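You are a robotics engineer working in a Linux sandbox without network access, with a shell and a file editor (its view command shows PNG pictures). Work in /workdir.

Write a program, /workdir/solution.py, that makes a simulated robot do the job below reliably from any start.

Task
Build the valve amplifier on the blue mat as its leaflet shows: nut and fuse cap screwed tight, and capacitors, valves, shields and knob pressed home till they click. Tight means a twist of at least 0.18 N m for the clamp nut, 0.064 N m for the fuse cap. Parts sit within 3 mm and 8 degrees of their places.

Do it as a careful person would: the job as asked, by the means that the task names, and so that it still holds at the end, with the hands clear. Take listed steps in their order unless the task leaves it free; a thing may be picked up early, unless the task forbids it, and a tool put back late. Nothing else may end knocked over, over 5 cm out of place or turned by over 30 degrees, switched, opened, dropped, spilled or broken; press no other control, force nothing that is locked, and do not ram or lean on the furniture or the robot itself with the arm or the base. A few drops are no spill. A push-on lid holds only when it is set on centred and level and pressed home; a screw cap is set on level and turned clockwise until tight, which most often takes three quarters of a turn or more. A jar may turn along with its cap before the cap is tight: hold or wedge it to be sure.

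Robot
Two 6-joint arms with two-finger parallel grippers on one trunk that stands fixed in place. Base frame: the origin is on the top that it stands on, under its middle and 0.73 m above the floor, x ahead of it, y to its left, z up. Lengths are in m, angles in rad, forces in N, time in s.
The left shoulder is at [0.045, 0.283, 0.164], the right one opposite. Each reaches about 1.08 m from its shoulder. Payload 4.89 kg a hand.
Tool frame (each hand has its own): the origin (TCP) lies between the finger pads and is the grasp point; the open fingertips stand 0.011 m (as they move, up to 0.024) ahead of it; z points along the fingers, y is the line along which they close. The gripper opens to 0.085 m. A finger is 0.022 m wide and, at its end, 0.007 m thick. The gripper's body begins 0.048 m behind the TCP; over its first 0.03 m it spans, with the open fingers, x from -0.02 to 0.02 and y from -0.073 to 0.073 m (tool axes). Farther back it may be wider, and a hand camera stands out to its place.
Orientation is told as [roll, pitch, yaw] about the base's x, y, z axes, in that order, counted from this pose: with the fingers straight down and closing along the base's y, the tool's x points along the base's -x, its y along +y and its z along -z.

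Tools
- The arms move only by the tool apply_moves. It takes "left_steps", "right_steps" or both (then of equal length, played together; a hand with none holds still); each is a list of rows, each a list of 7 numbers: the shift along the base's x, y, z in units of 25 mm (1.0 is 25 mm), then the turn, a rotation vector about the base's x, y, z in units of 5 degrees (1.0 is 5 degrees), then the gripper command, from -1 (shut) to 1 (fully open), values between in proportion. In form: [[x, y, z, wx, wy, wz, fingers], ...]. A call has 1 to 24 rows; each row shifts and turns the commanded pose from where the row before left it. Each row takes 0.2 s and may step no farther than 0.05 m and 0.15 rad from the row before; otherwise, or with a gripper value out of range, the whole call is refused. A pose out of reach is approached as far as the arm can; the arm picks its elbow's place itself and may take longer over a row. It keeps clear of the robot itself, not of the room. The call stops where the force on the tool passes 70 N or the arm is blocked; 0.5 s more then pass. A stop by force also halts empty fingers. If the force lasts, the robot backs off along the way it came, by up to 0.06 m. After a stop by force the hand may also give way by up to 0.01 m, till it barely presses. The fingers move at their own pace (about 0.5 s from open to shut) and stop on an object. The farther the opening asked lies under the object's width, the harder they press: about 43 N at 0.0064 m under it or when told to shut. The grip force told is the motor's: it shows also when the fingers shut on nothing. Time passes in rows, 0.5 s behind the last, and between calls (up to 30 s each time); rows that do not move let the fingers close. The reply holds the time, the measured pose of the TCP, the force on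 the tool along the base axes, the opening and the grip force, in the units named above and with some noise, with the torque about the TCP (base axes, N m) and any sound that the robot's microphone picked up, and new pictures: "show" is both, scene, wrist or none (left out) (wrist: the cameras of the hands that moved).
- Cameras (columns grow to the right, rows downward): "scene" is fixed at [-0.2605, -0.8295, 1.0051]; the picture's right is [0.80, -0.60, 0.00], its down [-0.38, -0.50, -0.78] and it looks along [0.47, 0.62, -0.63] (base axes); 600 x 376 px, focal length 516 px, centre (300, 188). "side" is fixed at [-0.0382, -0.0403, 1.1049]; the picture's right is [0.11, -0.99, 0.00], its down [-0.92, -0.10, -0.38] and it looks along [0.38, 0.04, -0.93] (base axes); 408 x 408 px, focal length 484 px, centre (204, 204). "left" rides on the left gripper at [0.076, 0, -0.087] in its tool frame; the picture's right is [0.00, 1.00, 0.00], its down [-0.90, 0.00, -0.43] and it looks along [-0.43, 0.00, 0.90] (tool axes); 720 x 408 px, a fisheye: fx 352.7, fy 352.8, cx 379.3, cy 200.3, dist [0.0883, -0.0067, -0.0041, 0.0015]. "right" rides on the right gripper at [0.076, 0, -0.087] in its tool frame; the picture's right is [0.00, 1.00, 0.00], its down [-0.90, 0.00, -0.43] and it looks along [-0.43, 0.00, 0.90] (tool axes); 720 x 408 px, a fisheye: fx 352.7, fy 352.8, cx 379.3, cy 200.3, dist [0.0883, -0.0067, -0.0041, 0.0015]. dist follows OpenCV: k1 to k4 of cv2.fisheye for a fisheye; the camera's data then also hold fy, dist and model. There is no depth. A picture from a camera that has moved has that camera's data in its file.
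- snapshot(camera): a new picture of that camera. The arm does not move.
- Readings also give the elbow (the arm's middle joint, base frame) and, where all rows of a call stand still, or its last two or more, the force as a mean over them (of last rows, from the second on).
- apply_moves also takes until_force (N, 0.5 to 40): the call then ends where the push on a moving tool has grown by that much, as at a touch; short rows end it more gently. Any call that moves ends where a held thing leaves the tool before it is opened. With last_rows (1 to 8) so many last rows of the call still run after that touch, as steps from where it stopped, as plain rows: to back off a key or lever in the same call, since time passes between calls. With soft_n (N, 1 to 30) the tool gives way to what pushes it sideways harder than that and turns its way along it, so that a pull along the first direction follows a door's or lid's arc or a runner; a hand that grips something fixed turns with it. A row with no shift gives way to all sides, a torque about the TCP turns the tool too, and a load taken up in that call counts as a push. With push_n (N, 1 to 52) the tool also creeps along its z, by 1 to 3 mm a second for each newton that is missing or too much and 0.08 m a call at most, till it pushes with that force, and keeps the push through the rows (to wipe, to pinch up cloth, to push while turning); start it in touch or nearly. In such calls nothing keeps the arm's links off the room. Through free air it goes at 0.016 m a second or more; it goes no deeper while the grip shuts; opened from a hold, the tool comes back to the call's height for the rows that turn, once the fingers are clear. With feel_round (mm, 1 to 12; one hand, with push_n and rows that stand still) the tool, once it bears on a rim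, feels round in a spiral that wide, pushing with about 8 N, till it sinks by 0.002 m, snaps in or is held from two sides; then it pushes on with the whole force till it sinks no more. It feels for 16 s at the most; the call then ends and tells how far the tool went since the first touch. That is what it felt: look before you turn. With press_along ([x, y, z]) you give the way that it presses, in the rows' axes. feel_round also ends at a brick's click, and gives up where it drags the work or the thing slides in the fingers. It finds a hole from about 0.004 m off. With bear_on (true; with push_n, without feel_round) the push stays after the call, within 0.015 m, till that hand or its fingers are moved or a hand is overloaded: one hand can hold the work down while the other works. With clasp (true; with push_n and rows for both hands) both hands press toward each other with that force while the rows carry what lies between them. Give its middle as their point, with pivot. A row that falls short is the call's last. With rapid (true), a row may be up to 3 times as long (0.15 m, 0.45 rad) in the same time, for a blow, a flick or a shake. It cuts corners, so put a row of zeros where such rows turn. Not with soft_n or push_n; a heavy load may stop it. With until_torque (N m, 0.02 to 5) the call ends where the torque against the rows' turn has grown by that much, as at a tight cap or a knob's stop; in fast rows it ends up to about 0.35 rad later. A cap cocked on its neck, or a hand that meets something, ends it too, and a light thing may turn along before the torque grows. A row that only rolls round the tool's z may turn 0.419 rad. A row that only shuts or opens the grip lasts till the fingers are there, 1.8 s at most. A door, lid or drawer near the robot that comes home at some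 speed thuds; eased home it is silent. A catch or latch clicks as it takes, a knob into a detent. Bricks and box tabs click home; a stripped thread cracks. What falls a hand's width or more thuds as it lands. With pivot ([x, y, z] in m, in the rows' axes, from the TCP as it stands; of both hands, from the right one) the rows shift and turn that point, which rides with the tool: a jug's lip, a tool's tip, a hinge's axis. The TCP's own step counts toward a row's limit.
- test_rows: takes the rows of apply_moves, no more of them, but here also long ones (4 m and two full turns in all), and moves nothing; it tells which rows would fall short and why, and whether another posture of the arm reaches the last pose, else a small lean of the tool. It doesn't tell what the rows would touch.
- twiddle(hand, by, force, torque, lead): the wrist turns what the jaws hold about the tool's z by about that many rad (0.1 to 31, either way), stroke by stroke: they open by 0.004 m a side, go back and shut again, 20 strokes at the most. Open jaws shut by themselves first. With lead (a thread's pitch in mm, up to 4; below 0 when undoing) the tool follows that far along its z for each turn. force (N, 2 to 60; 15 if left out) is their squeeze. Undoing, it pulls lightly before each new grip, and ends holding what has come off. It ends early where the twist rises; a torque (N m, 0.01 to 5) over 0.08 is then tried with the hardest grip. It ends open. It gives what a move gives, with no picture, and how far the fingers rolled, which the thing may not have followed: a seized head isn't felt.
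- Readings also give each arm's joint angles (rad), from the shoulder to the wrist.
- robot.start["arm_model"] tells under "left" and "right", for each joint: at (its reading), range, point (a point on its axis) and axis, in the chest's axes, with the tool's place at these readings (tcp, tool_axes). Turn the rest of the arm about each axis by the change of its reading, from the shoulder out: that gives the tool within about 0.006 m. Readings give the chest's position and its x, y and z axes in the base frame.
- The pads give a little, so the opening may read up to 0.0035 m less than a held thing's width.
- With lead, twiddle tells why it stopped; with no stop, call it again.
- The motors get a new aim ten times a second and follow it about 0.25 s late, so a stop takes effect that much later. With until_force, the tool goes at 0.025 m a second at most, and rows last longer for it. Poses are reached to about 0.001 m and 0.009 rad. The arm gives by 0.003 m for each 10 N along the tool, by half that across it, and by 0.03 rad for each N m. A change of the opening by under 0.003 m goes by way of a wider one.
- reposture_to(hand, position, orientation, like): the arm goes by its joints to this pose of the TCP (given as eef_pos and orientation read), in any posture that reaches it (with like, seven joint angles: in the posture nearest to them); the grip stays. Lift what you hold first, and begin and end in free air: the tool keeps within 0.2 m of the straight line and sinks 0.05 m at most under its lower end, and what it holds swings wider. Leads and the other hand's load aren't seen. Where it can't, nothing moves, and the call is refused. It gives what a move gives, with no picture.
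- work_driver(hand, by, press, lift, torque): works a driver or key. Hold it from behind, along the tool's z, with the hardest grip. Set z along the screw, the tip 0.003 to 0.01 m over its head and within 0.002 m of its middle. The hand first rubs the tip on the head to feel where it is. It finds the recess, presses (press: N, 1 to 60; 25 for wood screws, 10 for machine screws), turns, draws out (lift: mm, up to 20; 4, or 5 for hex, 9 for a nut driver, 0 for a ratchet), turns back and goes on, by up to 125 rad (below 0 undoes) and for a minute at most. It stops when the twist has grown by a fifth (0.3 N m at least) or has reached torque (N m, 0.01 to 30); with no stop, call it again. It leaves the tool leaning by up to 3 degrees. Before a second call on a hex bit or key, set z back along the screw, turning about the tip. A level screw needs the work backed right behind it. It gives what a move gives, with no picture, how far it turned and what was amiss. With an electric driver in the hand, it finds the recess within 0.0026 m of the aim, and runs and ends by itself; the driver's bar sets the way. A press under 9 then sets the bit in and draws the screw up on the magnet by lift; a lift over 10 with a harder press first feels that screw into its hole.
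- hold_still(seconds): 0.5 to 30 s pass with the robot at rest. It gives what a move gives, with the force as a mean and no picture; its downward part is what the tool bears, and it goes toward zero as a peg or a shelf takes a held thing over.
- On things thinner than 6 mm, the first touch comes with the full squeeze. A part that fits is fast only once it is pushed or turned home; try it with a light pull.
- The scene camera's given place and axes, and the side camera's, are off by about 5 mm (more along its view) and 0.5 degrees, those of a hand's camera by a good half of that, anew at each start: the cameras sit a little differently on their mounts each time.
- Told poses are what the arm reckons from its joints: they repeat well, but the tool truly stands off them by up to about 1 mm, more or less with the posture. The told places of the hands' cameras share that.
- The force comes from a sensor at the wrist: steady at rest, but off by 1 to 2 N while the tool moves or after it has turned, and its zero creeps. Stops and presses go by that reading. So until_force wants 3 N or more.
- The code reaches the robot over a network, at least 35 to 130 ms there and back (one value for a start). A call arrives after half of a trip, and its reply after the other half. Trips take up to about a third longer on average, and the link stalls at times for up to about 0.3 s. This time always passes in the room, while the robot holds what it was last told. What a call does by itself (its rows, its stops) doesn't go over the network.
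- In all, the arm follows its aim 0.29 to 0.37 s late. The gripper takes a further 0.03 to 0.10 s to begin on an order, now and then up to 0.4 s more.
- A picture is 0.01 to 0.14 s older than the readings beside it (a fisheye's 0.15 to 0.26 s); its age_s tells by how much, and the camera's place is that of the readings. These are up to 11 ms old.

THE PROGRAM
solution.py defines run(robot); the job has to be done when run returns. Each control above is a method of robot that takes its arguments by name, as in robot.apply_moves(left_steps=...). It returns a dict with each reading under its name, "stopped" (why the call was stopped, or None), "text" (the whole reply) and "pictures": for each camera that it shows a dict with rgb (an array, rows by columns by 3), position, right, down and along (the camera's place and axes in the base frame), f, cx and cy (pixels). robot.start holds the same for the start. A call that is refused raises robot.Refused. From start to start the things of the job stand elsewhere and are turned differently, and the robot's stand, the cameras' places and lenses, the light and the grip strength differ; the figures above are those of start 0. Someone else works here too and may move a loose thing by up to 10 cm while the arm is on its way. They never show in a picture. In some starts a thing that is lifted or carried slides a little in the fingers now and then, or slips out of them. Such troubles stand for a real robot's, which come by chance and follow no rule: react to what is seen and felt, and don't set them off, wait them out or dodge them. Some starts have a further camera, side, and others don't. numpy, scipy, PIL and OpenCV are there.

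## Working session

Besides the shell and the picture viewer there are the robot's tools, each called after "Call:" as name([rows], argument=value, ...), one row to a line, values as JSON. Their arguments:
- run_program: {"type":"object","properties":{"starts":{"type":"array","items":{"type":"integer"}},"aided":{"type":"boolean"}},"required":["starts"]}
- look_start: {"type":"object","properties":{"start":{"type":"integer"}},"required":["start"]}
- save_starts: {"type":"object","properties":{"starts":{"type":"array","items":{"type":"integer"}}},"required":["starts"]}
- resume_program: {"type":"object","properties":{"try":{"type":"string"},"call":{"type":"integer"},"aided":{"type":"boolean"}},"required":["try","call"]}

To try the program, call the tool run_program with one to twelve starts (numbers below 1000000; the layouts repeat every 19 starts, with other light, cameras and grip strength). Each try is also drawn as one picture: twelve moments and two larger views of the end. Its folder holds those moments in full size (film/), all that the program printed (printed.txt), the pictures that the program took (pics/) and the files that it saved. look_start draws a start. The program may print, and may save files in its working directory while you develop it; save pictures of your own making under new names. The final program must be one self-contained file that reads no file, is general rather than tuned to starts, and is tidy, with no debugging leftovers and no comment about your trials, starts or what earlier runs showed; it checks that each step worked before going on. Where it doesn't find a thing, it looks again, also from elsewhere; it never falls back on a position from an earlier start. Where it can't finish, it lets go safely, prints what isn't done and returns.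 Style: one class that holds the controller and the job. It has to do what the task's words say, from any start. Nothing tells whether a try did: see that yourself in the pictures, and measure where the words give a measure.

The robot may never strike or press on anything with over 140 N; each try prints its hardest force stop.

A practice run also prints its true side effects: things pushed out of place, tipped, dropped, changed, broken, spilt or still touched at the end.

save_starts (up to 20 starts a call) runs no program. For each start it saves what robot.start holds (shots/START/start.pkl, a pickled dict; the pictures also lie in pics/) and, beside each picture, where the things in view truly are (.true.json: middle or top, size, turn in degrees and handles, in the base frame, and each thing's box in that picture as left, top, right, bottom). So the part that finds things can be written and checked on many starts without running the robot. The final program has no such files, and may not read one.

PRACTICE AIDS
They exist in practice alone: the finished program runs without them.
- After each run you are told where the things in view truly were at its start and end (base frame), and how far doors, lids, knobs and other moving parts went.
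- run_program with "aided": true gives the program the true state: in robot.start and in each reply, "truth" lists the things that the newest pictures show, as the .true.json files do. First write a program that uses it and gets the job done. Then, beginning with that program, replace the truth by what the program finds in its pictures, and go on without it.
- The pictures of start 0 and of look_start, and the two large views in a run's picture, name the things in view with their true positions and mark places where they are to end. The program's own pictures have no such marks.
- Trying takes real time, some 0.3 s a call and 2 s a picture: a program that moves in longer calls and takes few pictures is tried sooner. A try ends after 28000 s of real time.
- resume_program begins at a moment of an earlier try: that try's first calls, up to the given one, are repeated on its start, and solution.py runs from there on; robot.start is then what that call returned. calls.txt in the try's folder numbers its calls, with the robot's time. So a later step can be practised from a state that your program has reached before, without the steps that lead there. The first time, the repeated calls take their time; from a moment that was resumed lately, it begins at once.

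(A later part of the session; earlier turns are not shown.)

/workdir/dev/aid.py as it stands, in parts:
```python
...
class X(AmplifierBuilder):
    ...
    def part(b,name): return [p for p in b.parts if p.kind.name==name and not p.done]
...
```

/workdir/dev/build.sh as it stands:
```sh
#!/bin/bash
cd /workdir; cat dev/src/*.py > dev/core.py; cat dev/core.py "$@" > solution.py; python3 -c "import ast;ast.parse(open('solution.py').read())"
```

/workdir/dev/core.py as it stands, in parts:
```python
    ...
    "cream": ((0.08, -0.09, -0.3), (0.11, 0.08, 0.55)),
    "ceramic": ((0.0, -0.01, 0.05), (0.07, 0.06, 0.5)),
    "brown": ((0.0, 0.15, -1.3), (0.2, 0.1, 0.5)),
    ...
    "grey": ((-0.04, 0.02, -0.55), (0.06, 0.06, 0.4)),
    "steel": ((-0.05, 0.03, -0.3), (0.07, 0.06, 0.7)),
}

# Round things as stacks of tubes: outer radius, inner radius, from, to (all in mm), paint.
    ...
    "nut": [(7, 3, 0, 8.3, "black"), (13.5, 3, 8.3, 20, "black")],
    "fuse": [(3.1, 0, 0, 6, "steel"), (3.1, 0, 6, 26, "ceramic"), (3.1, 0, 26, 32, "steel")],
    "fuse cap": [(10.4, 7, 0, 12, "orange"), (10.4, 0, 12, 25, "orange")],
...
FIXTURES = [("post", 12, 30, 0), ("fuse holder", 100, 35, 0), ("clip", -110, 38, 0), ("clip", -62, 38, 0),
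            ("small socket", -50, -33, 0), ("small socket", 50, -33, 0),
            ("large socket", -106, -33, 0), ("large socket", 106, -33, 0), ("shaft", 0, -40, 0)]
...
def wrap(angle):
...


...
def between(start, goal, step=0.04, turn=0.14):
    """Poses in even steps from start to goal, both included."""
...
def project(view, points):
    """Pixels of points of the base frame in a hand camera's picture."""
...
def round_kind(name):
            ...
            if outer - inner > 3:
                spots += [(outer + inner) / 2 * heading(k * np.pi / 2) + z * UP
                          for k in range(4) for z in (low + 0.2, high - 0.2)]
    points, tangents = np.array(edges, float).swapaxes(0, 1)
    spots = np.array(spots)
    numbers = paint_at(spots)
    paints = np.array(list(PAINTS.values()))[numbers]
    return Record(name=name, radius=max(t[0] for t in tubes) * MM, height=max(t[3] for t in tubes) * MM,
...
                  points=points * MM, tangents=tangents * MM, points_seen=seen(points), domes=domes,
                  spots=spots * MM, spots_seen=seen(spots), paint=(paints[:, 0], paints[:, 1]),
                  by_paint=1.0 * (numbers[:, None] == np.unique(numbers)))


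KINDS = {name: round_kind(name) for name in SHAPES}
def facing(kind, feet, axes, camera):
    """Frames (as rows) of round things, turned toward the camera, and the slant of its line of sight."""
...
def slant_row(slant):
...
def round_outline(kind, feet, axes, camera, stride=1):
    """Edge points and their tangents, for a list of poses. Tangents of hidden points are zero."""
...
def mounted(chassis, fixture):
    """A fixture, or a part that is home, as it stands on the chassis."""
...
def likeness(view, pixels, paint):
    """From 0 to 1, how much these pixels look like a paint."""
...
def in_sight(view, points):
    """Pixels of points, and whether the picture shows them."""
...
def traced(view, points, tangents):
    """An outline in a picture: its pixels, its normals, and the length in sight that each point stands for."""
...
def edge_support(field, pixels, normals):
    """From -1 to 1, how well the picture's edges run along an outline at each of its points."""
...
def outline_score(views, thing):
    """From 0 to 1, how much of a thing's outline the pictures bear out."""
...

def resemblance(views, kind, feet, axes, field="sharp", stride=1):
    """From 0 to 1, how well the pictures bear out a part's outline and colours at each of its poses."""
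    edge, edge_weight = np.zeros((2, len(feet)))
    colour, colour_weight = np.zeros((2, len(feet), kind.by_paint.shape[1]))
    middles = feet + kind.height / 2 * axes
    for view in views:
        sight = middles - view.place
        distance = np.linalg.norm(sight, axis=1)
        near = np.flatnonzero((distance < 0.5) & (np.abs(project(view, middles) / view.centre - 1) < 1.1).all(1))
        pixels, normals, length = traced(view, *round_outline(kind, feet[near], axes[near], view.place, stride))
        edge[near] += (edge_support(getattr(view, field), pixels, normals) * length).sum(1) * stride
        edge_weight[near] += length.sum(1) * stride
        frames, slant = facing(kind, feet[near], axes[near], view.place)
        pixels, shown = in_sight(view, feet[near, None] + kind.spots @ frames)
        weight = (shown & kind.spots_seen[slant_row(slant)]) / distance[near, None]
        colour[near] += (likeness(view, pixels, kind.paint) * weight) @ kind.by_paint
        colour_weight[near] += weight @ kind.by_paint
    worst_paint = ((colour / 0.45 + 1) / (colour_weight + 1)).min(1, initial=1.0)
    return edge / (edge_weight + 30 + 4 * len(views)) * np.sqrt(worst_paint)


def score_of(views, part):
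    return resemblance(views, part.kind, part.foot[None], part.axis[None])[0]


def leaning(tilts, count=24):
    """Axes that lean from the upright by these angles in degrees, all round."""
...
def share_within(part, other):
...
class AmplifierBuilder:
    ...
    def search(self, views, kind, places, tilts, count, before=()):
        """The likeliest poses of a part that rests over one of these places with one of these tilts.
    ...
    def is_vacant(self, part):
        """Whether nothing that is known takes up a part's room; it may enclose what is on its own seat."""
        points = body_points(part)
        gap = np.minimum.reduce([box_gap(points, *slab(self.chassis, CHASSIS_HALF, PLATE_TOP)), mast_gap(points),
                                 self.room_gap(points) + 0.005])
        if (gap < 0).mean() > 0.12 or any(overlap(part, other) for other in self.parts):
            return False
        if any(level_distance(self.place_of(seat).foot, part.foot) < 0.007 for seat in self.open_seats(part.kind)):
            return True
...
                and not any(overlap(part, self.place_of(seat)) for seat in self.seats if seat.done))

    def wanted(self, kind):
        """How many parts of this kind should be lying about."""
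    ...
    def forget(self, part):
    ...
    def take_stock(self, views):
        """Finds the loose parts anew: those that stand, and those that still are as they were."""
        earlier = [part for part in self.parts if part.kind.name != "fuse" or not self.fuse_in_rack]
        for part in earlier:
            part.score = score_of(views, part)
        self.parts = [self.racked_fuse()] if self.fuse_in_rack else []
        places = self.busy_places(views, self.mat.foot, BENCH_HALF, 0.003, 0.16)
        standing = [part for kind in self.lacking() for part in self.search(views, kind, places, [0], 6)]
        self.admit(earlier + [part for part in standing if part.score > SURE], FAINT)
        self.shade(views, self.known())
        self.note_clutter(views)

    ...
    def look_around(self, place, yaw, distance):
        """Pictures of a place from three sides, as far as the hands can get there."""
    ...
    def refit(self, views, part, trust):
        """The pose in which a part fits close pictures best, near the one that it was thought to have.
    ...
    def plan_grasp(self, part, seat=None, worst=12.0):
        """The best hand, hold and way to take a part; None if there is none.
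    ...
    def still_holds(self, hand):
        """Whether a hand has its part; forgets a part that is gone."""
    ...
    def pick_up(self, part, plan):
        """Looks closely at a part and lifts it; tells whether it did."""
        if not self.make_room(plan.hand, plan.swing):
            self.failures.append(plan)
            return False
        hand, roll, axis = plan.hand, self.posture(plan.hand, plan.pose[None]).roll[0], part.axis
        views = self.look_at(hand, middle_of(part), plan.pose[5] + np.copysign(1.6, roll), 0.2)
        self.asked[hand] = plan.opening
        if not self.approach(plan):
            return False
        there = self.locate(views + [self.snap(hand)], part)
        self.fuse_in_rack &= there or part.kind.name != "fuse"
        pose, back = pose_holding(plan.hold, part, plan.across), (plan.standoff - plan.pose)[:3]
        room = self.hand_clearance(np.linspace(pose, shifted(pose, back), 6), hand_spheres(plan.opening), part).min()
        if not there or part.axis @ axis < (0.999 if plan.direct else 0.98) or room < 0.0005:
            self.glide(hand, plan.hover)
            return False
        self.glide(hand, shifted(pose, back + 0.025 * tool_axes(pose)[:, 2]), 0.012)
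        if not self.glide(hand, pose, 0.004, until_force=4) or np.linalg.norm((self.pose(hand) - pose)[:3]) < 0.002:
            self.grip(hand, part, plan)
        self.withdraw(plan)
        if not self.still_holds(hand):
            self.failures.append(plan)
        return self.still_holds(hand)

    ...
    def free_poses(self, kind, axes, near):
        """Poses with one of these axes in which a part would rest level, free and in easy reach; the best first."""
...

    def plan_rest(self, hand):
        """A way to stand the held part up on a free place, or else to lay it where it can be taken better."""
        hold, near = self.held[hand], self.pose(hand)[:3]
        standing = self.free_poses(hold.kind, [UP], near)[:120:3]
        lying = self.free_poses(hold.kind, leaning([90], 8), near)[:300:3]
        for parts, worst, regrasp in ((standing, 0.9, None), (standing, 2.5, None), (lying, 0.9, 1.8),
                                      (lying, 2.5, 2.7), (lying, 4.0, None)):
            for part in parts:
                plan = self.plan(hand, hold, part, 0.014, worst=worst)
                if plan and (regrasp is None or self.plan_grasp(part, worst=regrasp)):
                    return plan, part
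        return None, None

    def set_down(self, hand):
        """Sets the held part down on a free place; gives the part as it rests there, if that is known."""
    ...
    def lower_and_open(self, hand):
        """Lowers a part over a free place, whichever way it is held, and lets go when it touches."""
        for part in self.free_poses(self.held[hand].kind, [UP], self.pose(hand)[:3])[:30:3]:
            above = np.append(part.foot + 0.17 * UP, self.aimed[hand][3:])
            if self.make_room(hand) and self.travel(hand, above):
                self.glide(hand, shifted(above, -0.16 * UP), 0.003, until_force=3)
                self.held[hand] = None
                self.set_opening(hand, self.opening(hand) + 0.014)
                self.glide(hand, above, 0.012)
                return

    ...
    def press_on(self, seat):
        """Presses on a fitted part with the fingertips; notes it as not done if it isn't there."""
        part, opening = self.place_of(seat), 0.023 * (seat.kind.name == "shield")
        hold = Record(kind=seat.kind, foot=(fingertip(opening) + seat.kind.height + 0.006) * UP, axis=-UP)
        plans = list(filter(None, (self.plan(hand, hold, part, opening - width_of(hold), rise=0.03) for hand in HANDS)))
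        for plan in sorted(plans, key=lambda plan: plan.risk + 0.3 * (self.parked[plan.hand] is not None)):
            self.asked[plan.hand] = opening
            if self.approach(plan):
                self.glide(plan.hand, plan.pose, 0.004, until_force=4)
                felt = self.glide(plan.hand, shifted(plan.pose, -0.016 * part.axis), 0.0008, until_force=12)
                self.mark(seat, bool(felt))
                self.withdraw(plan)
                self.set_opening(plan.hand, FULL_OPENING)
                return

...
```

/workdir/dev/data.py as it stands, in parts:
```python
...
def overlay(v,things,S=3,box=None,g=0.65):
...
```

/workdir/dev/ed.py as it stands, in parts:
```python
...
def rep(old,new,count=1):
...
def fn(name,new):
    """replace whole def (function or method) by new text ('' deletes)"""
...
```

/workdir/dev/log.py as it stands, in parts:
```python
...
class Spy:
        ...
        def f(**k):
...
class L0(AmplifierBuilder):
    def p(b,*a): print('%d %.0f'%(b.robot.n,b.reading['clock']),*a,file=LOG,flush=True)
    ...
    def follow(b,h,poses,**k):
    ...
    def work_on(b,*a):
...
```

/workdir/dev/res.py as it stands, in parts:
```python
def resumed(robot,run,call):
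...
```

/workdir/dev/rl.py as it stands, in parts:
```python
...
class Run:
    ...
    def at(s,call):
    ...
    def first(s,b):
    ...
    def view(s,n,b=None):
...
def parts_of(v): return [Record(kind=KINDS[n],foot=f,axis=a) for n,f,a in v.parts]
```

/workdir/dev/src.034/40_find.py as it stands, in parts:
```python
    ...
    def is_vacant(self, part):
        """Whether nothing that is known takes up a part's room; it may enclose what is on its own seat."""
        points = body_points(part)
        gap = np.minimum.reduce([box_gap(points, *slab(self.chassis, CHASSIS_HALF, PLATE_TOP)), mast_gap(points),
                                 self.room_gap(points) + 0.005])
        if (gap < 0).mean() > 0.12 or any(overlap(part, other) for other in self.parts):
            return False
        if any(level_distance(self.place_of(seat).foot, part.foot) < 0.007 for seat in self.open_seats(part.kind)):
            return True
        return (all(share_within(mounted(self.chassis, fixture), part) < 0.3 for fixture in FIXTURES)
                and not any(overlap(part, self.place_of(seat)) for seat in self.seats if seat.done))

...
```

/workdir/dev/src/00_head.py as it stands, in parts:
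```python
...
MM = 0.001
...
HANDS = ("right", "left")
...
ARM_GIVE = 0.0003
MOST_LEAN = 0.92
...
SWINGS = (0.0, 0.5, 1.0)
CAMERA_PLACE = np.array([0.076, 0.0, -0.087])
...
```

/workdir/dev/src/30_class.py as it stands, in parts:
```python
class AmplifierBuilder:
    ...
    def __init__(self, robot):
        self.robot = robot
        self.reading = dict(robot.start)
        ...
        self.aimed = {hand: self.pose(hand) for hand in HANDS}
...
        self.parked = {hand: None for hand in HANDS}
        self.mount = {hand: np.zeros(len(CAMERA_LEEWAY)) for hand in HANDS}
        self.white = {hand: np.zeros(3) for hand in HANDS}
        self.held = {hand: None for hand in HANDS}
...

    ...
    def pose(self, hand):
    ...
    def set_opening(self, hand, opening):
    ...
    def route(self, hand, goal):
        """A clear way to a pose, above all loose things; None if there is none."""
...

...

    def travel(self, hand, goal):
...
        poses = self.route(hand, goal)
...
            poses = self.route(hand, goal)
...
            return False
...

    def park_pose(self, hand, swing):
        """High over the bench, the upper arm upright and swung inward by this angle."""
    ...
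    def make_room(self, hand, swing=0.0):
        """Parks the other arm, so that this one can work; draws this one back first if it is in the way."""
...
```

```bash
cd /workdir/dev; export OMP_NUM_THREADS=1; cat > p.py <<'EOF'
from ed import *
fn('travel','''
    def way_back(self, hand):
        """The poses by which a hand came from the open bench to where it is, the last first."""
        here, trail = self.aimed[hand], self.trail[hand]
        nearest = np.linalg.norm(wrap(trail - here) * [1, 1, 1, 0.2, 0.2, 0.2], axis=1).argmin()
        way = np.vstack([between(here, here + wrap(trail[nearest] - here)), trail[nearest + 1:]])
        return way[:np.append(way[:-1, 0] > OPEN_BENCH, True).argmax() + 1]

    def travel(self, hand, goal):
        """Goes to a pose by a clear way, backing out from beside the mast if need be; tells whether it got there."""
        poses = self.route(hand, goal)
        if poses is None and self.aimed[hand][0] < OPEN_BENCH:
            self.follow(hand, self.way_back(hand))
            poses = self.route(hand, goal)
        if poses is None:
            return False
        self.trail[hand] = np.vstack([poses[:0:-1], self.way_back(hand)])
        return not self.follow(hand, poses) and np.linalg.norm(self.pose(hand)[:3] - goal[:3]) < 0.01
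''')
rep('''        self.parked = {hand: None for hand in HANDS}
''','''        self.trail = {hand: self.pose(hand)[None] for hand in HANDS}
        self.parked = {hand: None for hand in HANDS}
''')
rep('''MOST_LEAN = 0.92
''','''MOST_LEAN = 0.92
OPEN_BENCH = 0.25
''')
rep('''                  wall=max(t[0] + t[1] for t in tubes) / 2 * MM,
''','''                  wall=max(t[0] + t[1] for t in tubes) / 2 * MM, bore=min(t[1] for t in tubes) * MM,
''')
rep('''        return (all(share_within(mounted(self.chassis, fixture), part) < 0.3 for fixture in FIXTURES)
''','''        too_wide = [mounted(self.chassis, fixture) for fixture in FIXTURES if KINDS[fixture[0]].radius > part.kind.bore]
        return (all(share_within(fixture, part) < 0.3 for fixture in too_wide)
''')
EOF
python3 p.py; cd ..; dev/build.sh dev/log.py
awk '$1>=430 && $1<715' runs/035_start171/log.txt | grep -v NOTRAVEL | cut -c1-140 | head -18; echo;  awk '$1>=1446' runs/035_start172/log.txt | grep -v -E "NOTRAVEL|chassis v" | cut -c1-140 | head -50
```

```text
430 933 DROP nut travel at [320.8 101.7 151.5] [([0.337, 0.201, 0.014], 51)]
430 933   MISFIT ('nut', 12, 30, 31)
488 1064   examine v 108 3 nut [331.1 194.6   8.9] 53 s0.38 -> [331.4 195.    8.3] s0.44 err [ 0.  -0.6  0.6] tilt 51/51
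488 1064 SURVEY True cpu 89 fuse [431 -66] 0 s0.40; knob [ 380 -175] 0 s0.78; shield [ 73 -95] 0 s0.78; fuse cap [ 87 -37] 0 s0.77; shield [
488 1064 PICK nut [331.4 195.    8.3] left DETOUR (x19.8 z34.4 a-40.0) risk 1.3
496 1084   locate v [111, 112] moved [ 1.2 -0.9  1.8] 2deg s0.47 err [ 1.  -1.3  2.3] tilt 51/51 
500 1091      -> the held thing left the tool  at [371.6 208.   81. ] F [0.2 0.3 0.2] w0.0 
501 1092   PICKFAIL w0.0 g20
556 1210   examine v 127 3 nut [352.8 207.6  22.5] 180 s0.57 -> [352.9 207.9  22.8] s0.56 err [-0.1 -0.1  0.8] tilt 180/180
556 1210 SURVEY True cpu 99 fuse [431 -66] 0 s0.40; capacitor [154  -5] 0 s0.79; fuse cap [ 87 -37] 0 s0.77; shield [ 74 -94] 0 s0.77; shiel
556 1210 PICK nut [352.9 207.9  22.8] left DETOUR (x-3.3 z11.3 a-150.0) risk 1.4
564 1230   locate v [130, 131] moved [-0.5 -0.8  0. ] 0deg s0.40 err [-0.6 -0.9  0.8] tilt 180/180 
569 1239   picked w12.7 g35
570 1242      -> the held thing left the tool  at [305.1 239.6 159.2] F [-0.4  0.4  0.1] w0.0 
571 1243      ->   at [451.2 290.4 171.2] F [-0.1  0.5 -0.1] w0.0 HEARD thud, thud
573 1254     until_force=3 -> FORCE  at [450.6 289.7  28.3] F [0.  0.8 1.5] w0.0 
575 1258   setdown FAIL None
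630 1377   examine v 146 3 nut [325.7 135.9  60.3] 80 s0.09 -> [329.3 159.8  55.5] s0.16 err [1638.3 -118.2  783.2] tilt 40/180

1446 3364 DROP shield travel at [296.1  50.2 169.5] [([0.382, 0.046, 0.024], 0), ([0.258, 0.145, 0.069], 0)]
1446 3364   MISFIT ('shield', 50, -33, 0)
1494 3452 SURVEY True cpu 18 knob [483 -69] 0 s0.76; shield [382  45] 0 s0.72; large valve [150 168] 0 s0.68; large valve [393 107] 1 s0.59
1494 3452 PICK shield [382.4  44.7   2.2] left DETOUR (x-9.0 z42.2 a30.0) risk 0.7
1501 3480   locate v [342, 343] moved [ 0.6  0.3 -0.3] 0deg s0.80 err [ 0.9 -1.  -0.2] tilt 0/0 
1506 3490   picked w27.3 g42
1510 3502     until_force=3 -> FORCE  at [ 398.  -119.    43.3] F [ 0.1 -0.5  1. ] w27.3 
1513 3506   setdown [ 390. -110.    2.] [0. 0. 1.]
1513 3506 PICK shield [ 390. -110.    2.] left direct (x0.0 z45.6 a0.0) risk 0.4
1520 3518   locate v [344, 345] moved [0.  1.1 0.2] 0deg s0.73 err [ 0.  -0.9  0.2] tilt 0/0 
1525 3527      -> the held thing left the tool  at [ 389.2 -108.5  108.4] F [ 0.1  0.2 -0.2] w0.0 
1525 3527   PICKFAIL w0.0 g29
1580 3651   examine v 360 3 shield [ 435.3 -141.9   15.9] 90 s0.63 -> [ 435.3 -141.7   15.9] s0.57 err [-0.6  0.2 -0.1] tilt 90/90
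1580 3651 SURVEY True cpu 67 knob [483 -68] 0 s0.83; large valve [150 168] 0 s0.65; large valve [393 107] 0 s0.59; shield [ 435 -142] 90 s0.
1580 3651 PICK shield [ 435.3 -141.7   15.9] right DETOUR (x19.2 z36.7 a-50.0) risk 0.4
1588 3671   locate v [363, 364] moved [-0.2  0.4 -0.2] 0deg s0.61 err [-0.7  0.7 -0.3] tilt 90/90 
1593 3680   picked w27.6 g42
1598 3699     until_force=3 -> FORCE  at [400.8 -97.   41. ] F [-0.6 -0.6  0.4] w27.6 
1601 3703   setdown [ 390. -110.    2.] [0. 0. 1.]
1601 3703 PICK shield [ 390. -110.    2.] right direct (x0.0 z45.6 a0.0) risk 0.4
1609 3720   locate v [365, 366] moved [ 0.1  0.  -0.2] 0deg s0.71 err [ 0.1  0.  -0.2] tilt 0/180 
1614 3730   picked w27.3 g41
1622 3745     until_force=8 -> FORCE  togo 6.8 off [0.9 0.4] F [-0.4  0.7  0.8] w27.3 
1623 3750     push_n=14 feel_round=3 -> SANK  togo -0.5 off [-0.3  0. ] F [-0.4  0.1  1.6] w27.3 
1624 3752   MISFIT ('shield', 50, -33, 0)
1627 3765     until_force=3 -> FORCE  at [150.5  50.6  46.1] F [0.8 0.2 0.3] w27.3 
1629 3769   setdown FAIL None
1675 3849 SURVEY True cpu 13 knob [483 -68] 0 s0.74; shield [150  50] 0 s0.73; large valve [150 168] 0 s0.56; large valve [393 107] 0 s0.51
1675 3849 PICK shield [150.4  50.2   0. ] left direct (x0.0 z45.6 a0.0) risk 0.4
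1682 3871   locate v [382, 383] moved [-0.1  0.  -0.2] 0deg s0.63 err [-0.6  0.2 -0.1] tilt 0/180 
1687 3880   picked w27.3 g42
1694 3894     until_force=3 -> FORCE  togo 9.6 off [-0.4 -1.1] F [-0.2  0.2 -0.1] w27.3 
1695 3896     until_force=10 -> FORCE  togo 9.6 off [-0.3 -1.2] F [-0.2 -0.4  0.7] w27.3 
1696 3900     push_n=16 feel_round=3 -> SANK  togo -0.6 off [0.1 0.4] F [0.  0.4 1.5] w27.3 
1697 3902   MISFIT ('shield', 50, -33, 0)
1700 3916     until_force=3 -> FORCE  at [150.3  49.7  46.1] F [-0.1 -0.2  0.3] w27.3 
1702 3920   setdown FAIL None
1702 3920 SKIP shield
```

```bash
cd /workdir/dev; export OMP_NUM_THREADS=1; cat > p.py <<'EOF'
from ed import *
fn('plan_rest','''
    def plan_rest(self, hand):
        """A way to stand the held part up on a free place, else to lay it down, else to stand it on its head."""
        hold, near = self.held[hand], self.pose(hand)[:3]
        standing, lying, inverted = (self.free_poses(hold.kind, leaning([tilt], 8), near)[:count:3]
                                     for tilt, count in ((0, 120), (90, 300), (180, 120)))
        for parts, worst, regrasp in ((standing, 0.9, None), (standing, 2.5, None), (lying, 0.9, 1.8),
                                      (lying, 2.5, 2.7), (lying, 4.0, None), (inverted, 2.5, None)):
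            for part in parts:
                plan = self.plan(hand, hold, part, 0.014, worst=worst)
                if plan and (regrasp is None or self.plan_grasp(part, worst=regrasp)):
                    return plan, part
        return None, None
''')
rep('''            part.score = score_of(views, part)
''','''            part.score = 1.15 * score_of(views, part)
''')
rep('''            if self.make_room(hand) and self.travel(hand, above):''','''            if self.still_holds(hand) and self.make_room(hand) and self.travel(hand, above):''')
EOF
python3 p.py; cd ..; dev/build.sh dev/log.py; cd dev; rm -f ../pics/a.png; python3 u1.py 176:426:fuse 171:715:fuse 172:511:fuse; awk '$1>=600 && $1<780' ../runs/035_start172/log.txt | grep -v -E "NOTRAVEL|examine" | cut -c1-140 | head; awk '$1>=298 && $1<461' ../runs/035_start177/log.txt | grep -v -E "NOTRAVEL|examine" | cut -c1-130 | head -32
```

```text
176:426:fuse
  true [337.  40.  18.] t0 last [0.3  0.04 0.15] busy 0.21
  0.22 0.18 0.17 0.25 0.14 0.21 0.12 0.19 *0.18 0.18 0.17 0.16 0.06 0.12
171:715:fuse
  true [360. -32.   5.] t90 last [ 0.32 -0.06  0.15] busy 0.12
  0.24 0.20 0.17 0.24 0.16 0.12 0.19 0.09 0.13 0.12 0.10 0.20 0.19 0.00
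  refit [200] [-11.67  21.56  45.11] 0.19
172:511:fuse
  true [327.  -9.  76.] t20 last [ 0.33 -0.01  0.13] busy 0.34
  0.23 0.22 0.18 0.18 0.17 0.15 0.23 0.22 0.19 0.17 0.17 0.15 0.14 0.12
  refit [144, 145, 146] [-2.25  2.33  0.56] 0.23
623 1511 SURVEY True cpu 145 shield [ 357 -102] 0 s0.80; fuse cap [161  83] 0 s0.80; knob [483 -69] 0 s0.79; capacitor [ 268 -166] 0 s0.79; 
740 1781 SURVEY True cpu 122 shield [ 357 -102] 0 s0.81; fuse cap [161  83] 0 s0.79; knob [483 -69] 0 s0.77; capacitor [113  31] 0 s0.77; sh
740 1781 PICK large valve [158.  298.8   2.4] right DETOUR (x6.9 z59.9 a-10.0) risk 0.5
750 1814   locate v [185, 186] moved [-0.6  0.6 -0.8] 1deg s0.65 err [-0.4 -0.4  1.6] tilt 0/0 
755 1824   picked w28.0 g42
761 1842     until_force=3 -> FORCE  at [149.9 165.5  61.6] F [ 0.5 -0.3  0.9] w27.6 
764 1846   setdown [150. 170.   0.] [0. 0. 1.]
764 1846 PICK fuse [143.8 308.2  -0. ] right DETOUR (x8.6 z44.8 a-20.0) risk 0.5
772 1863   locate v [187, 188] GONE 
773 1865   PICKFAIL w20.3 g0
298 797 DROP fuse travel at [ 296.6 -100.7  146.4] [([0.344, -0.116, 0.005], 90)]
298 797   MISFIT ('fuse', 100, 35, 0)
354 929 SURVEY True cpu 116 knob [ 279 -241] 0 s0.83; shield [115 -54] 0 s0.82; shield [ 149 -238] 7 s0.82; capacitor [ 214 -215] 
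354 929 PICK fuse [ 327.7 -118.8    5.1] right DETOUR (x14.0 z31.3 a-70.0) risk 2.5
361 943   locate v [79, 80] moved [ 0.4  0.2 -0. ] 0deg s0.52 err [-0.2  0.2  0.1] tilt 90/90 
366 952   picked w6.5 g41
370 980     until_force=3 -> FORCE  at [ 423.9 -144.8   29.8] F [ 0.5 -0.2  0.1] w5.9 
373 984   setdown [ 441.3 -161.3    5.1] [-0.7  0.7  0. ]
373 984 PICK fuse [ 441.3 -161.3    5.1] right DETOUR (x9.7 z38.8 a-50.0) risk 0.6
377 995   PICKFAIL w85.3 g0
377 995 PICK fuse [ 441.3 -161.3    5.1] right DETOUR (x9.7 z38.8 a-50.0) risk 1.6
380 1001   PICKFAIL w85.3 g0
380 1001 PICK fuse [ 441.3 -161.3    5.1] right DETOUR (x9.7 z38.8 a-50.0) risk 2.6
383 1008   PICKFAIL w85.3 g0
383 1008 PICK fuse [ 441.3 -161.3    5.1] right DETOUR (x-14.0 z31.3 a70.0) risk 0.4
390 1022   locate v [84, 85] moved [-0.6 -0.7  0.1] 1deg s0.42 err [0.3 0.2 0.2] tilt 90/90 
395 1031   picked w6.5 g41
399 1044     until_force=3 -> FORCE  at [ 429.9 -182.6   29.1] F [0.  0.2 0.1] w6.5 
402 1048   setdown [ 430.  -206.     5.1] [0. 1. 0.]
402 1048 PICK fuse [ 430.  -206.     5.1] right DETOUR (x-9.7 z38.8 a50.0) risk 0.6
411 1072   locate v [86, 87] moved [-0.5 -1.   0.1] 2deg s0.45 err [-0.1 -1.   0.2] tilt 90/90 
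416 1081   picked w5.9 g40
420 1095     until_force=3 -> FORCE  at [ 414.8 -273.9   33.2] F [0.  0.6 1.9] w5.9 
423 1100   setdown [ 410. -250.    2.] [0. 0. 1.]
423 1100 PICK fuse [ 410. -250.    2.] right direct (x0.0 z46.3 a0.0) risk 0.4
430 1111   locate v [88, 89] moved [ 2.2 -0.4  0. ] 0deg s0.25 err [1.2 0.6 0. ] tilt 0/180 
435 1120   picked w6.5 g42
439 1125   chassis v 90 True moved [-0.1  0.4] s0.70 err [-0.2  0.5] hold err [1.3 0.6 0.1] tilt 0/179
442 1133     until_force=3 -> FORCE  togo 0.2 off [0.2 0.6] F [0.  0.1 0.7] w6.5 
445 1137   INSTALLED ('fuse', 100, 35, 0)
445 1137 PICK fuse cap [ 367.1 -297.5    2.2] right direct (x0.0 z36.0 a0.0) risk 0.4
453 1153   locate v [91, 92] moved [-0.1  0.1 -0.2] 0deg s0.75 err [-0.  -0.3 -0.6] tilt 0/0 
```

View /workdir/pics/a.png

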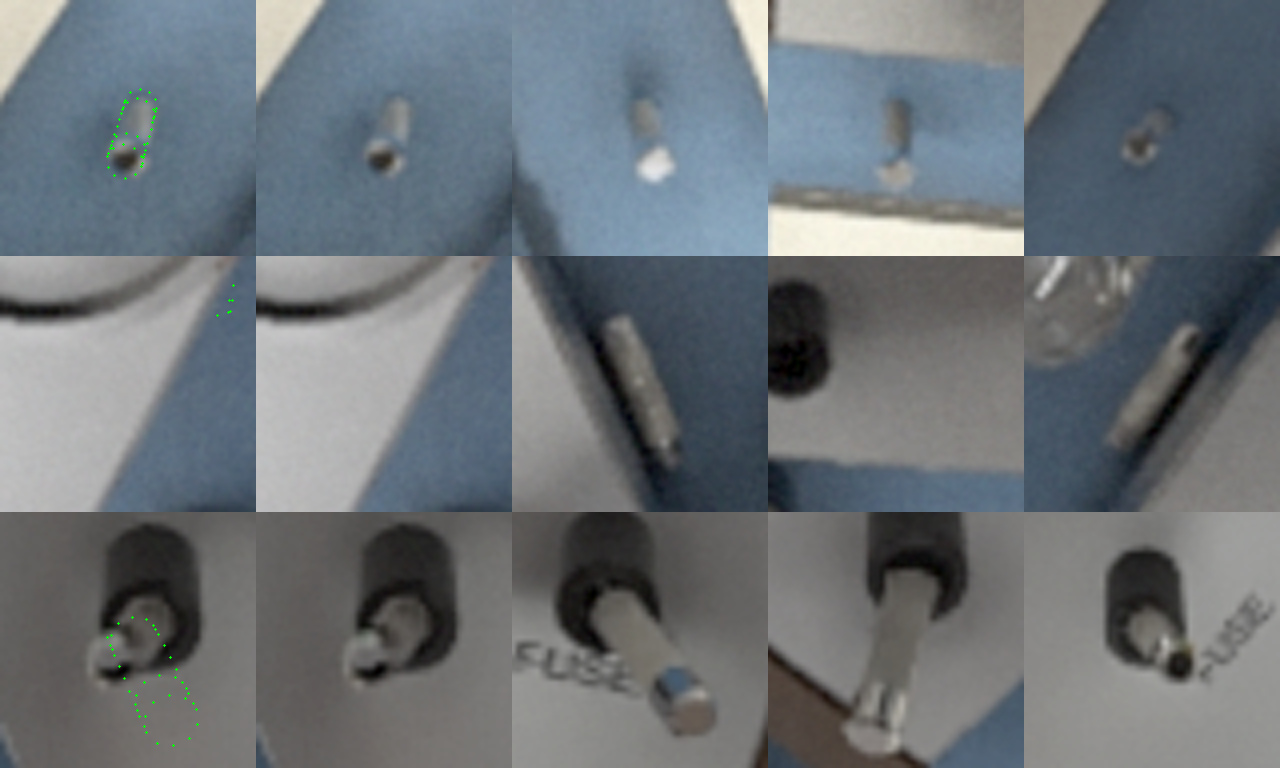

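```bash
cd /workdir/dev; export OMP_NUM_THREADS=1; cat > p.py <<'EOF'
from ed import *
rep('''(3.1, 0, 0, 6, "steel"), (3.1, 0, 6, 26, "ceramic"), (3.1, 0, 26, 32, "steel")''','''(3.1, 0, 0, 6, "chrome"), (3.1, 0, 6, 26, "ceramic"), (3.1, 0, 26, 32, "chrome")''')
rep('''    "steel": ((-0.05, 0.03, -0.3), (0.07, 0.06, 0.7)),
''','''    "steel": ((-0.05, 0.03, -0.3), (0.07, 0.06, 0.7)),
    "chrome": ((-0.08, 0.02, -0.4), (0.2, 0.15, 1.2)),
''')
rep('''"ceramic": ((0.0, -0.01, 0.05), (0.07, 0.06, 0.5))''','''"ceramic": ((-0.03, -0.01, 0.0), (0.08, 0.06, 0.5))''')
EOF
python3 p.py; cd ..; dev/build.sh dev/log.py; cd dev; python3 u1.py 176:426:fuse 171:715:fuse 172:511:fuse 177:298:fuse| grep -v true; awk '$1>=373 && $1<384' ../runs/035_start177/log.txt | grep -v PICK| cut -c1-170 | head -6; cat res.py
```

```text
176:426:fuse
  0.22 0.18 0.17 0.25 *0.24 0.14 0.21 0.12 0.19 0.17 0.17 0.16 0.15 0.06
171:715:fuse
  0.24 0.20 0.17 0.24 0.16 0.12 0.19 0.09 0.13 0.12 0.10 0.19 0.00 0.18
  refit [200] [-11.67  21.56  45.11] 0.19
172:511:fuse
  0.24 0.22 0.18 0.18 0.17 0.15 0.23 0.22 0.19 0.17 0.15 0.14 0.14 0.13
  refit [144, 145, 146] [-2.25  2.33  0.56] 0.23
177:298:fuse
  0.31 0.23 0.19 0.16 0.15 0.10 0.05 0.12 0.11 0.11 0.09 0.19 0.18 0.18
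  refit [76, 77, 78] [-0.59  0.04  0.13] 0.52
373 984   setdown [ 441.3 -161.3    5.1] [-0.7  0.7  0. ]
377 995 NOTRAVEL right [0.45, -0.13, 0.13, -0.0, 0.0, -2.33] [0.4, -0.12, 0.13, -0.0, 0.7, 2.36]
380 1001 NOTRAVEL right [0.45, -0.13, 0.13, -0.0, 0.0, -2.33] [0.4, -0.12, 0.13, -0.0, 0.7, 2.36]
383 1008 NOTRAVEL right [0.45, -0.13, 0.13, -0.0, 0.0, -2.33] [0.4, -0.12, 0.13, -0.0, 0.7, 2.36]


def resumed(robot,run,call):
    d=pickle.load(open('/workdir/runs/%s/log.pkl'%run,'rb'))
    robot.start['arm_model']=d['start']['arm_model']
    b=L0(Spy(robot)); st,cl=d['states'][max(k for k in d['states'] if k<=call)]; aimed=b.aimed; vars(b).update(pickle.loads(st)); b.clutter=cl; b.aimed=aimed
    for p in b.parts+b.seats+b.first_parts+b.examined: p.kind=KINDS[p.kind.name]
    return b
def pull(b,seat,force=6):
    plans=[p for p in (b.plan_fitting(h,side_hold(seat.kind),seat) for h in HANDS) if p]
    plan=min(plans,key=lambda p:p.risk+0.3*(b.parked[p.hand] is not None)); h=plan.hand; b.asked[h]=plan.opening; b.approach(plan); b.glide(h,plan.pose,0.004,until_force=4); b.heard=''
    b.set_opening(h,0.0); z=b.pose(h)[2]; st=b.glide(h,shifted(b.aimed[h],0.008*UP),0.0006,until_force=force)
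    print('pull',seat.fixture,'stopped',bool(st),'rose %.1f'%(1e3*(b.pose(h)[2]-z)),b.heard,b.reading[h+'_wrist_force']); b.heard=''
    if not st: b.glide(h,shifted(b.aimed[h],-0.014*UP),0.0006,until_force=10); print(' pressed back',b.heard)
    b.let_go(plan)
```

```bash
cd /workdir/dev; export OMP_NUM_THREADS=1; cat > p.py <<'EOF'
from ed import *
rep('''        self.asked[hand] = plan.opening
''','''        self.set_opening(hand, plan.opening)
''')
rep('''            self.asked[plan.hand] = opening
''','''            self.set_opening(plan.hand, opening)
''')
EOF
python3 p.py; cat > e8.py <<'EOF'


def run(robot):
    b=resumed(robot,'035_start173',76); k=KINDS['transformer']
    b.parts=[p for p in b.parts if p.kind is not k]; b.last_seen['transformer']=b.pose('left')[:3]; b.parked={h:None for h in HANDS}
    try:
        b.make_room('left')
        for P in ([-0.028,0.06,0.03],[-0.026,-0.072,0.03],[-0.03,-0.06,0.014]):
            for yaw in (0.5,1.5):
                vs=b.look_around(np.array(P),yaw,0.18); b.p('LOOKED',len(vs),b.pose('left')*1e3,b.pose('right')*1e3)
        b.p('ROOM',b.make_room('right'),b.make_room('left'))
        for a in range(1,3):
            if b.wanted(k): b.work_on(k,a)
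    except Exception: print(traceback.format_exc()[-900:])
EOF
cd ..; dev/build.sh dev/log.py dev/res.py dev/e8.py
```

```text
(no output)
```

Call:
resume_program(try="035_start173", call=76, aided=true)

```text
start 173: the program ran to its end; ended at 438 s after 131 calls; force stops 0; side effects: none; picture: runs/036_start173/film.png
truly, at the start (base frame, m): amplifier chassis middle [0.317, 0.133, 0.046], turned -91.0 degrees; ring transformer middle [0.15, 0.158, 0.014], turned 116.0 degrees; clamp dish middle [0.272, 0.338, 0.007], turned 59.0 degrees; cartridge fuse middle [0.431, -0.015, 0.022], turned -90.0 degrees; clamp nut middle [0.415, 0.33, 0.012], turned 18.0 degrees; fuse cap middle [0.408, -0.2, 0.015], turned -66.0 degrees; can capacitor middle [0.388, -0.069, 0.023], turned -4.0 degrees; can capacitor middle [0.113, -0.028, 0.021], turned -116.0 degrees; small valve middle [0.47, 0.267, 0.028], turned 167.0 degrees; small valve middle [0.115, 0.028, 0.026], turned 10.0 degrees; valve shield middle [0.323, -0.109, 0.024], turned -41.0 degrees; valve shield middle [0.233, -0.192, 0.024], turned -120.0 degrees; large valve middle [0.428, 0.432, 0.037], turned 89.0 degrees; large valve middle [0.469, 0.19, 0.039], turned 88.0 degrees; volume knob middle [0.118, -0.164, 0.009], turned 24.0 degrees; amplifier leaflet middle [0.627, 0.166, 0.133], turned -92.0 degrees
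truly, at the end (base frame, m): amplifier chassis middle [0.317, 0.133, 0.046], turned -91.0 degrees; ring transformer middle [0.346, 0.12, 0.061], turned -120.0 degrees; clamp dish middle [0.272, 0.338, 0.007], turned 59.0 degrees; cartridge fuse middle [0.431, -0.015, 0.022], turned -90.0 degrees; clamp nut middle [0.415, 0.33, 0.012], turned 18.0 degrees; fuse cap middle [0.408, -0.2, 0.015], turned -66.0 degrees; can capacitor middle [0.388, -0.069, 0.023], turned -4.0 degrees; can capacitor middle [0.113, -0.028, 0.021], turned -116.0 degrees; small valve middle [0.47, 0.267, 0.028], turned 167.0 degrees; small valve middle [0.115, 0.028, 0.026], turned 10.0 degrees; valve shield middle [0.323, -0.109, 0.024], turned -41.0 degrees; valve shield middle [0.233, -0.192, 0.024], turned -120.0 degrees; large valve middle [0.428, 0.432, 0.037], turned 89.0 degrees; large valve middle [0.469, 0.19, 0.039], turned 88.0 degrees; volume knob middle [0.118, -0.164, 0.009], turned 24.0 degrees; amplifier leaflet middle [0.627, 0.166, 0.133], turned -92.0 degrees
```

```bash
cd /workdir; dev/build.sh dev/log.py; cut -c1-150 runs/036*/log.txt | head -50
```

```text
1 148 NOTRAVEL left [0.35, 0.12, 0.15, 0.0, 0.0, -0.51] [-0.1, 0.05, 0.17, 0.0, -0.25, 0.1]
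1 148 NOTRAVEL left [0.35, 0.12, 0.15, 0.0, 0.0, -0.51] [-0.13, 0.09, 0.14, 0.0, -0.5, -0.3]
7 161 LOOKED 2 [  -32.4    80.2   103.9    -5.   -255.  -1386. ] [ 440.3 -293.4  644.9    2.    -1.  1569. ]
13 169 LOOKED 2 [  -36.4    78.2   103.3    -5.   -251.  -1185. ] [ 440.2 -293.4  644.9    2.    -1.  1569. ]
15 176 NOTRAVEL right [0.44, -0.29, 0.64, 0.0, -0.0, 1.57] [-0.04, -0.08, 0.14, 0.0, 0.0, 0.7]
21 188 LOOKED 2 [  440.2   292.4   644.2    -5.     -5.  -1569. ] [  11.5  -94.4  131.2   -2.  -246.  2595. ]
26 201 NOTRAVEL right [0.27, -0.22, 0.44, 0.0, -0.09, 1.47] [-0.03, -0.08, 0.14, 0.0, 0.2, 3.8]
30 212 NOTRAVEL right [0.25, -0.21, 0.42, 0.0, -0.12, 1.6] [-0.1, -0.06, 0.17, 0.0, -0.25, 6.1]
33 217 LOOKED 3 [  440.1   292.4   644.2    -5.     -5.  -1569. ] [-126.9  -94.4  142.8   -3.  -499.   222. ]
39 226 LOOKED 2 [  440.2   292.4   644.2    -5.     -5.  -1569. ] [   0.   -77.9  162.6   -5.    -2.  2599. ]
48 251 NOTRAVEL right [0.25, -0.21, 0.43, -0.0, -0.12, 1.6] [-0.1, -0.05, 0.15, 0.0, -0.25, 6.1]
51 256 LOOKED 3 [  440.1   292.4   644.2    -5.     -5.  -1569. ] [-130.2  -83.2  127.1   -4.  -501.   220. ]
52 261 ROOM True True
109 390   examine v 28 3 transformer [284.7 139.6  53.5] 15 s0.36 -> [279.6 132.6  47.2] s0.57 err [ 0.6 -0.4  0.2] tilt 0/0
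109 390 SURVEY True cpu 93 fuse [431 -16] 0 s0.40; shield [ 323 -109] 0 s0.91; capacitor [388 -70] 0 s0.90; capacitor [112 -28] 0 s0.86; shield [ 233 
109 390 PICK transformer [279.6 132.6  47.2] left direct (x0.0 z27.4 a0.0) risk 0.5
117 407   locate v [31, 32] moved [ 0.3 -0.1 -0.1] 0deg s0.64 err [ 0.9 -0.6  0.1] tilt 0/0 
121 415   picked w54.3 g40
124 420   chassis v 33 True moved [ 0. -0.] s0.80 err [ 0.8 -0.8] hold err [ 0.8 -0.  -0.7] tilt 0/0
127 427     until_force=3 -> FORCE  togo 17.6 off [0.3 0.2] F [-0.6 -0.6 -2.8] w54.3 
128 434     push_n=7 feel_round=3 -> SANK  togo -0.1 off [-0.5  0.3] F [ 0.5 -0.6 -2.5] w54.3 
129 435     until_force=3 -> FORCE  togo -0.1 off [-0.5  0.3] F [ 0.3 -0.2 -2.7] w54.3 
131 438   INSTALLED ('transformer', 12, 30, 0)
```

```bash
cd /workdir/dev; export OMP_NUM_THREADS=1; cat > w2.py <<'EOF'
from rl import *
R=Run('035_start173'); b=R.at(0); v=R.view(49,b); k=KINDS['transformer']
b2=R.at(200); P=[p for p in b2.parts if p.kind is k]; p=P[0]; print(p.foot,p.axis,score_of([v],p),outline_score([v],p))
cv2.imwrite('/workdir/pics/a.png',overlay(v,[p],1))
EOF
rm -f ../pics/a.png; python3 w2.py
```

```text
[-0.   -0.07  0.03] [-0.96  0.27 -0.  ] 0.5539111430228274 0.5794015226553946
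```

View /workdir/pics/a.png

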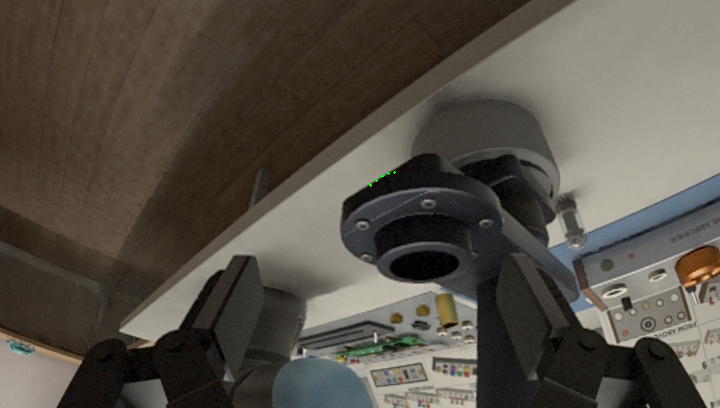

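```bash
cd /workdir/dev; export OMP_NUM_THREADS=1; cat > p.py <<'EOF'
from ed import *
fn('resemblance','''
def resemblance(views, kind, feet, axes, field="sharp", stride=1):
    """From 0 to 1, how well the pictures bear out a part's outline and colours at each of its poses.

    A part of which only a sliver is in sight cannot score well.
    """
    edge, edge_weight, least_weight = np.zeros((3, len(feet)))
    colour, colour_weight = np.zeros((2, len(feet), kind.by_paint.shape[1]))
    middles = feet + kind.height / 2 * axes
    for view in views:
        distance = np.linalg.norm(middles - view.place, axis=1)
        near = np.flatnonzero((distance < 0.5) & (np.abs(project(view, middles) / view.centre - 1) < 1.1).all(1))
        pixels, normals, length = traced(view, *round_outline(kind, feet[near], axes[near], view.place, stride))
        edge[near] += (edge_support(getattr(view, field), pixels, normals) * length).sum(1) * stride
        edge_weight[near] += length.sum(1) * stride
        least_weight = np.maximum(least_weight, (5 * kind.radius + kind.height) * view.focal[0] / distance)
        frames, slant = facing(kind, feet[near], axes[near], view.place)
        pixels, shown = in_sight(view, feet[near, None] + kind.spots @ frames)
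        weight = (shown & kind.spots_seen[slant_row(slant)]) / distance[near, None]
        colour[near] += (likeness(view, pixels, kind.paint) * weight) @ kind.by_paint
        colour_weight[near] += weight @ kind.by_paint
    worst_paint = ((colour / 0.45 + 1) / (colour_weight + 1)).min(1, initial=1.0)
    return edge / (np.maximum(edge_weight, least_weight) + 30 + 4 * len(views)) * np.sqrt(worst_paint)
''')
EOF
python3 p.py; cat > w3.py <<'EOF'
from rl import *
import re
def one(run):
    R=Run(run); out=[]; L=open(R.dir+'/log.txt').read().split('\n'); name=None
    for l in L:
        m=re.search(r'PICK ([a-z ]+) \[(.*?)\]',l)
        if m: name,foot=m.group(1),np.array(m.group(2).split(),float)*MM
        m=re.match(r'(\d+) \d+ +locate v \[(.*?)\] moved \[(.*?)\] \d+deg s(\S+)',l)
        if m:
            b=R.at(int(m.group(1))); vs=[R.view(int(n),b) for n in m.group(2).split(',')]
            b.parts=parts_of(vs[-1]); p=min((p for p in b.parts if p.kind.name==name),key=lambda p:np.linalg.norm(p.foot-foot)); b.forget(p)
            r=b.refit(vs,p,12.); d=np.linalg.norm(r.foot-foot-np.array(m.group(3).split(),float)*MM)*1e3
            out.append((name,r.score,float(m.group(4)),d,run[-3:]))
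    return out
from multiprocessing import Pool
A=sum(Pool(2).map(one,[os.path.basename(d) for d in sorted(glob.glob('/workdir/runs/'+sys.argv[1]))],1),[])
for n in dict.fromkeys(a[0] for a in A):
    S=sorted((a for a in A if a[0]==n),key=lambda a:a[1]); print(n,len(S),'median %.2f'%S[len(S)//2][1],'lowest',' '.join('%.2f(%s)'%(a[1],a[4]) for a in S[:4]),'max shift %.1f'%max(a[3] for a in S))
EOF
cd ..; dev/build.sh dev/log.py; cd dev; time python3 w3.py '03[34]*'
```

```text
transformer 24 median 0.51 lowest 0.26(127) 0.29(127) 0.36(142) 0.43(125) max shift 0.5
dish 16 median 0.63 lowest 0.40(148) 0.54(146) 0.54(137) 0.55(122) max shift 0.3
nut 17 median 0.63 lowest 0.39(142) 0.45(127) 0.51(148) 0.52(146) max shift 0.3
fuse 18 median 0.37 lowest 0.33(115) 0.33(115) 0.33(148) 0.33(115) max shift 27.8
fuse cap 22 median 0.74 lowest 0.57(146) 0.57(127) 0.64(115) 0.64(125) max shift 0.5
capacitor 35 median 0.73 lowest 0.54(127) 0.56(125) 0.57(146) 0.59(148) max shift 0.5
small valve 53 median 0.52 lowest 0.13(127) 0.17(127) 0.17(127) 0.19(127) max shift 37.3
shield 38 median 0.74 lowest 0.32(119) 0.63(142) 0.65(120) 0.66(122) max shift 0.9
large valve 35 median 0.63 lowest 0.41(140) 0.47(148) 0.48(137) 0.49(120) max shift 0.7
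knob 15 median 0.78 lowest 0.64(116) 0.70(122) 0.74(140) 0.76(115) max shift 0.2
real	1m38.329s
user	3m10.063s
sys	0m0.459s
```

```bash
cd /workdir/dev; export OMP_NUM_THREADS=1; cat >> w3.py <<'EOF'
print([(a[0],round(float(a[1]),2),a[2],round(float(a[3])),a[4]) for a in A if a[3]>1.5 or a[1]<0.33])
EOF
python3 w3.py '03[34]*' | tail -1; grep -A1 -E "PICK (transformer)" ../runs/033_start127/log.txt | cut -c1-120;  grep -A1 -E "PICK (shield)" ../runs/033_start119/log.txt | cut -c1-120; grep -A1 -E "PICK (fuse \[)" ../runs/033_start115/log.txt | cut -c1-120
```

```text
[('fuse', 0.39, 0.32, 23, '114'), ('fuse', 0.33, 0.35, 0, '115'), ('fuse', 0.33, 0.29, 0, '115'), ('fuse', 0.36, 0.27, 28, '116'), ('small valve', 0.71, 0.67, 2, '119'), ('shield', 0.32, 0.0, 1, '119'), ('fuse', 0.38, 0.36, 27, '120'), ('small valve', 0.42, 0.43, 2, '125'), ('transformer', 0.26, 0.01, 0, '127'), ('transformer', 0.29, 0.28, 0, '127'), ('small valve', 0.29, 0.48, 12, '127'), ('small valve', 0.17, 0.27, 8, '127'), ('small valve', 0.21, 0.42, 9, '127'), ('small valve', 0.25, 0.42, 9, '127'), ('small valve', 0.19, 0.4, 9, '127'), ('small valve', 0.22, 0.34, 10, '127'), ('small valve', 0.13, 0.18, 23, '127'), ('small valve', 0.28, 0.47, 37, '127'), ('small valve', 0.29, 0.23, 3, '127'), ('small valve', 0.17, 0.39, 19, '127'), ('fuse', 0.37, 0.32, 28, '140'), ('small valve', 0.32, 0.29, 1, '140'), ('small valve', 0.32, 0.24, 0, '142'), ('fuse', 0.33, 0.29, 0, '148')]
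139 288 PICK transformer [117.5 113.5   0. ] right direct (x0.0 z27.4 a0.0) risk 0.4
148 315   locate v [43, 44] moved [ 0.5 -0.6 -0.3] 0deg s0.01 notruth 
--
284 622 PICK transformer [112.8 165.5   0. ] right direct (x0.0 z27.4 a0.0) risk 0.5
292 637   locate v [83, 84] moved [0.8 0.9 0.1] 0deg s0.28 notruth 
344 916 PICK shield [219.9 -79.9   2.2] right direct (x0.0 z45.6 a0.0) risk 0.4
351 928   locate v [50, 51] moved [ 0.1 -1.2 -0.4] 0deg s0.00 notruth 
--
402 1015 PICK shield [84.3  3.3  0.6] right DETOUR (x-9.0 z42.2 a30.0) risk 0.4
409 1041   locate v [66, 67] moved [ 0.8  0.4 -0.1] 0deg s0.67 notruth 
--
421 1067 PICK shield [190. -70.   2.] right direct (x0.0 z45.6 a0.0) risk 0.4
428 1079   locate v [68, 69] moved [ 0.3 -0.9  0.6] 0deg s0.72 notruth 
--
442 1107 PICK shield [295.3 -55.8   2.5] right direct (x0.0 z45.6 a0.0) risk 0.4
449 1120   locate v [71, 72] moved [ 0.1  0.3 -0.1] 0deg s0.68 notruth 
164 490 PICK fuse [431.  -15.1   6. ] right direct (x0.0 z46.3 a0.0) risk 0.8
171 501   locate v [29, 30] moved [-1.2 -1.  -0.3] 3deg s0.35 notruth 
--
172 503 PICK fuse [429.8 -16.1   5.7] right DETOUR (x0.0 z46.3 a0.0) risk 0.9
179 519   locate v [31, 32] moved [0.2 0.3 0.1] 0deg s0.29 notruth 
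--
191 542 PICK fuse [ 430. -130.    2.] right direct (x0.0 z46.3 a0.0) risk 0.4
198 554   locate v [33, 34] moved [1.9 1.  0. ] 0deg s0.36 notruth 
```

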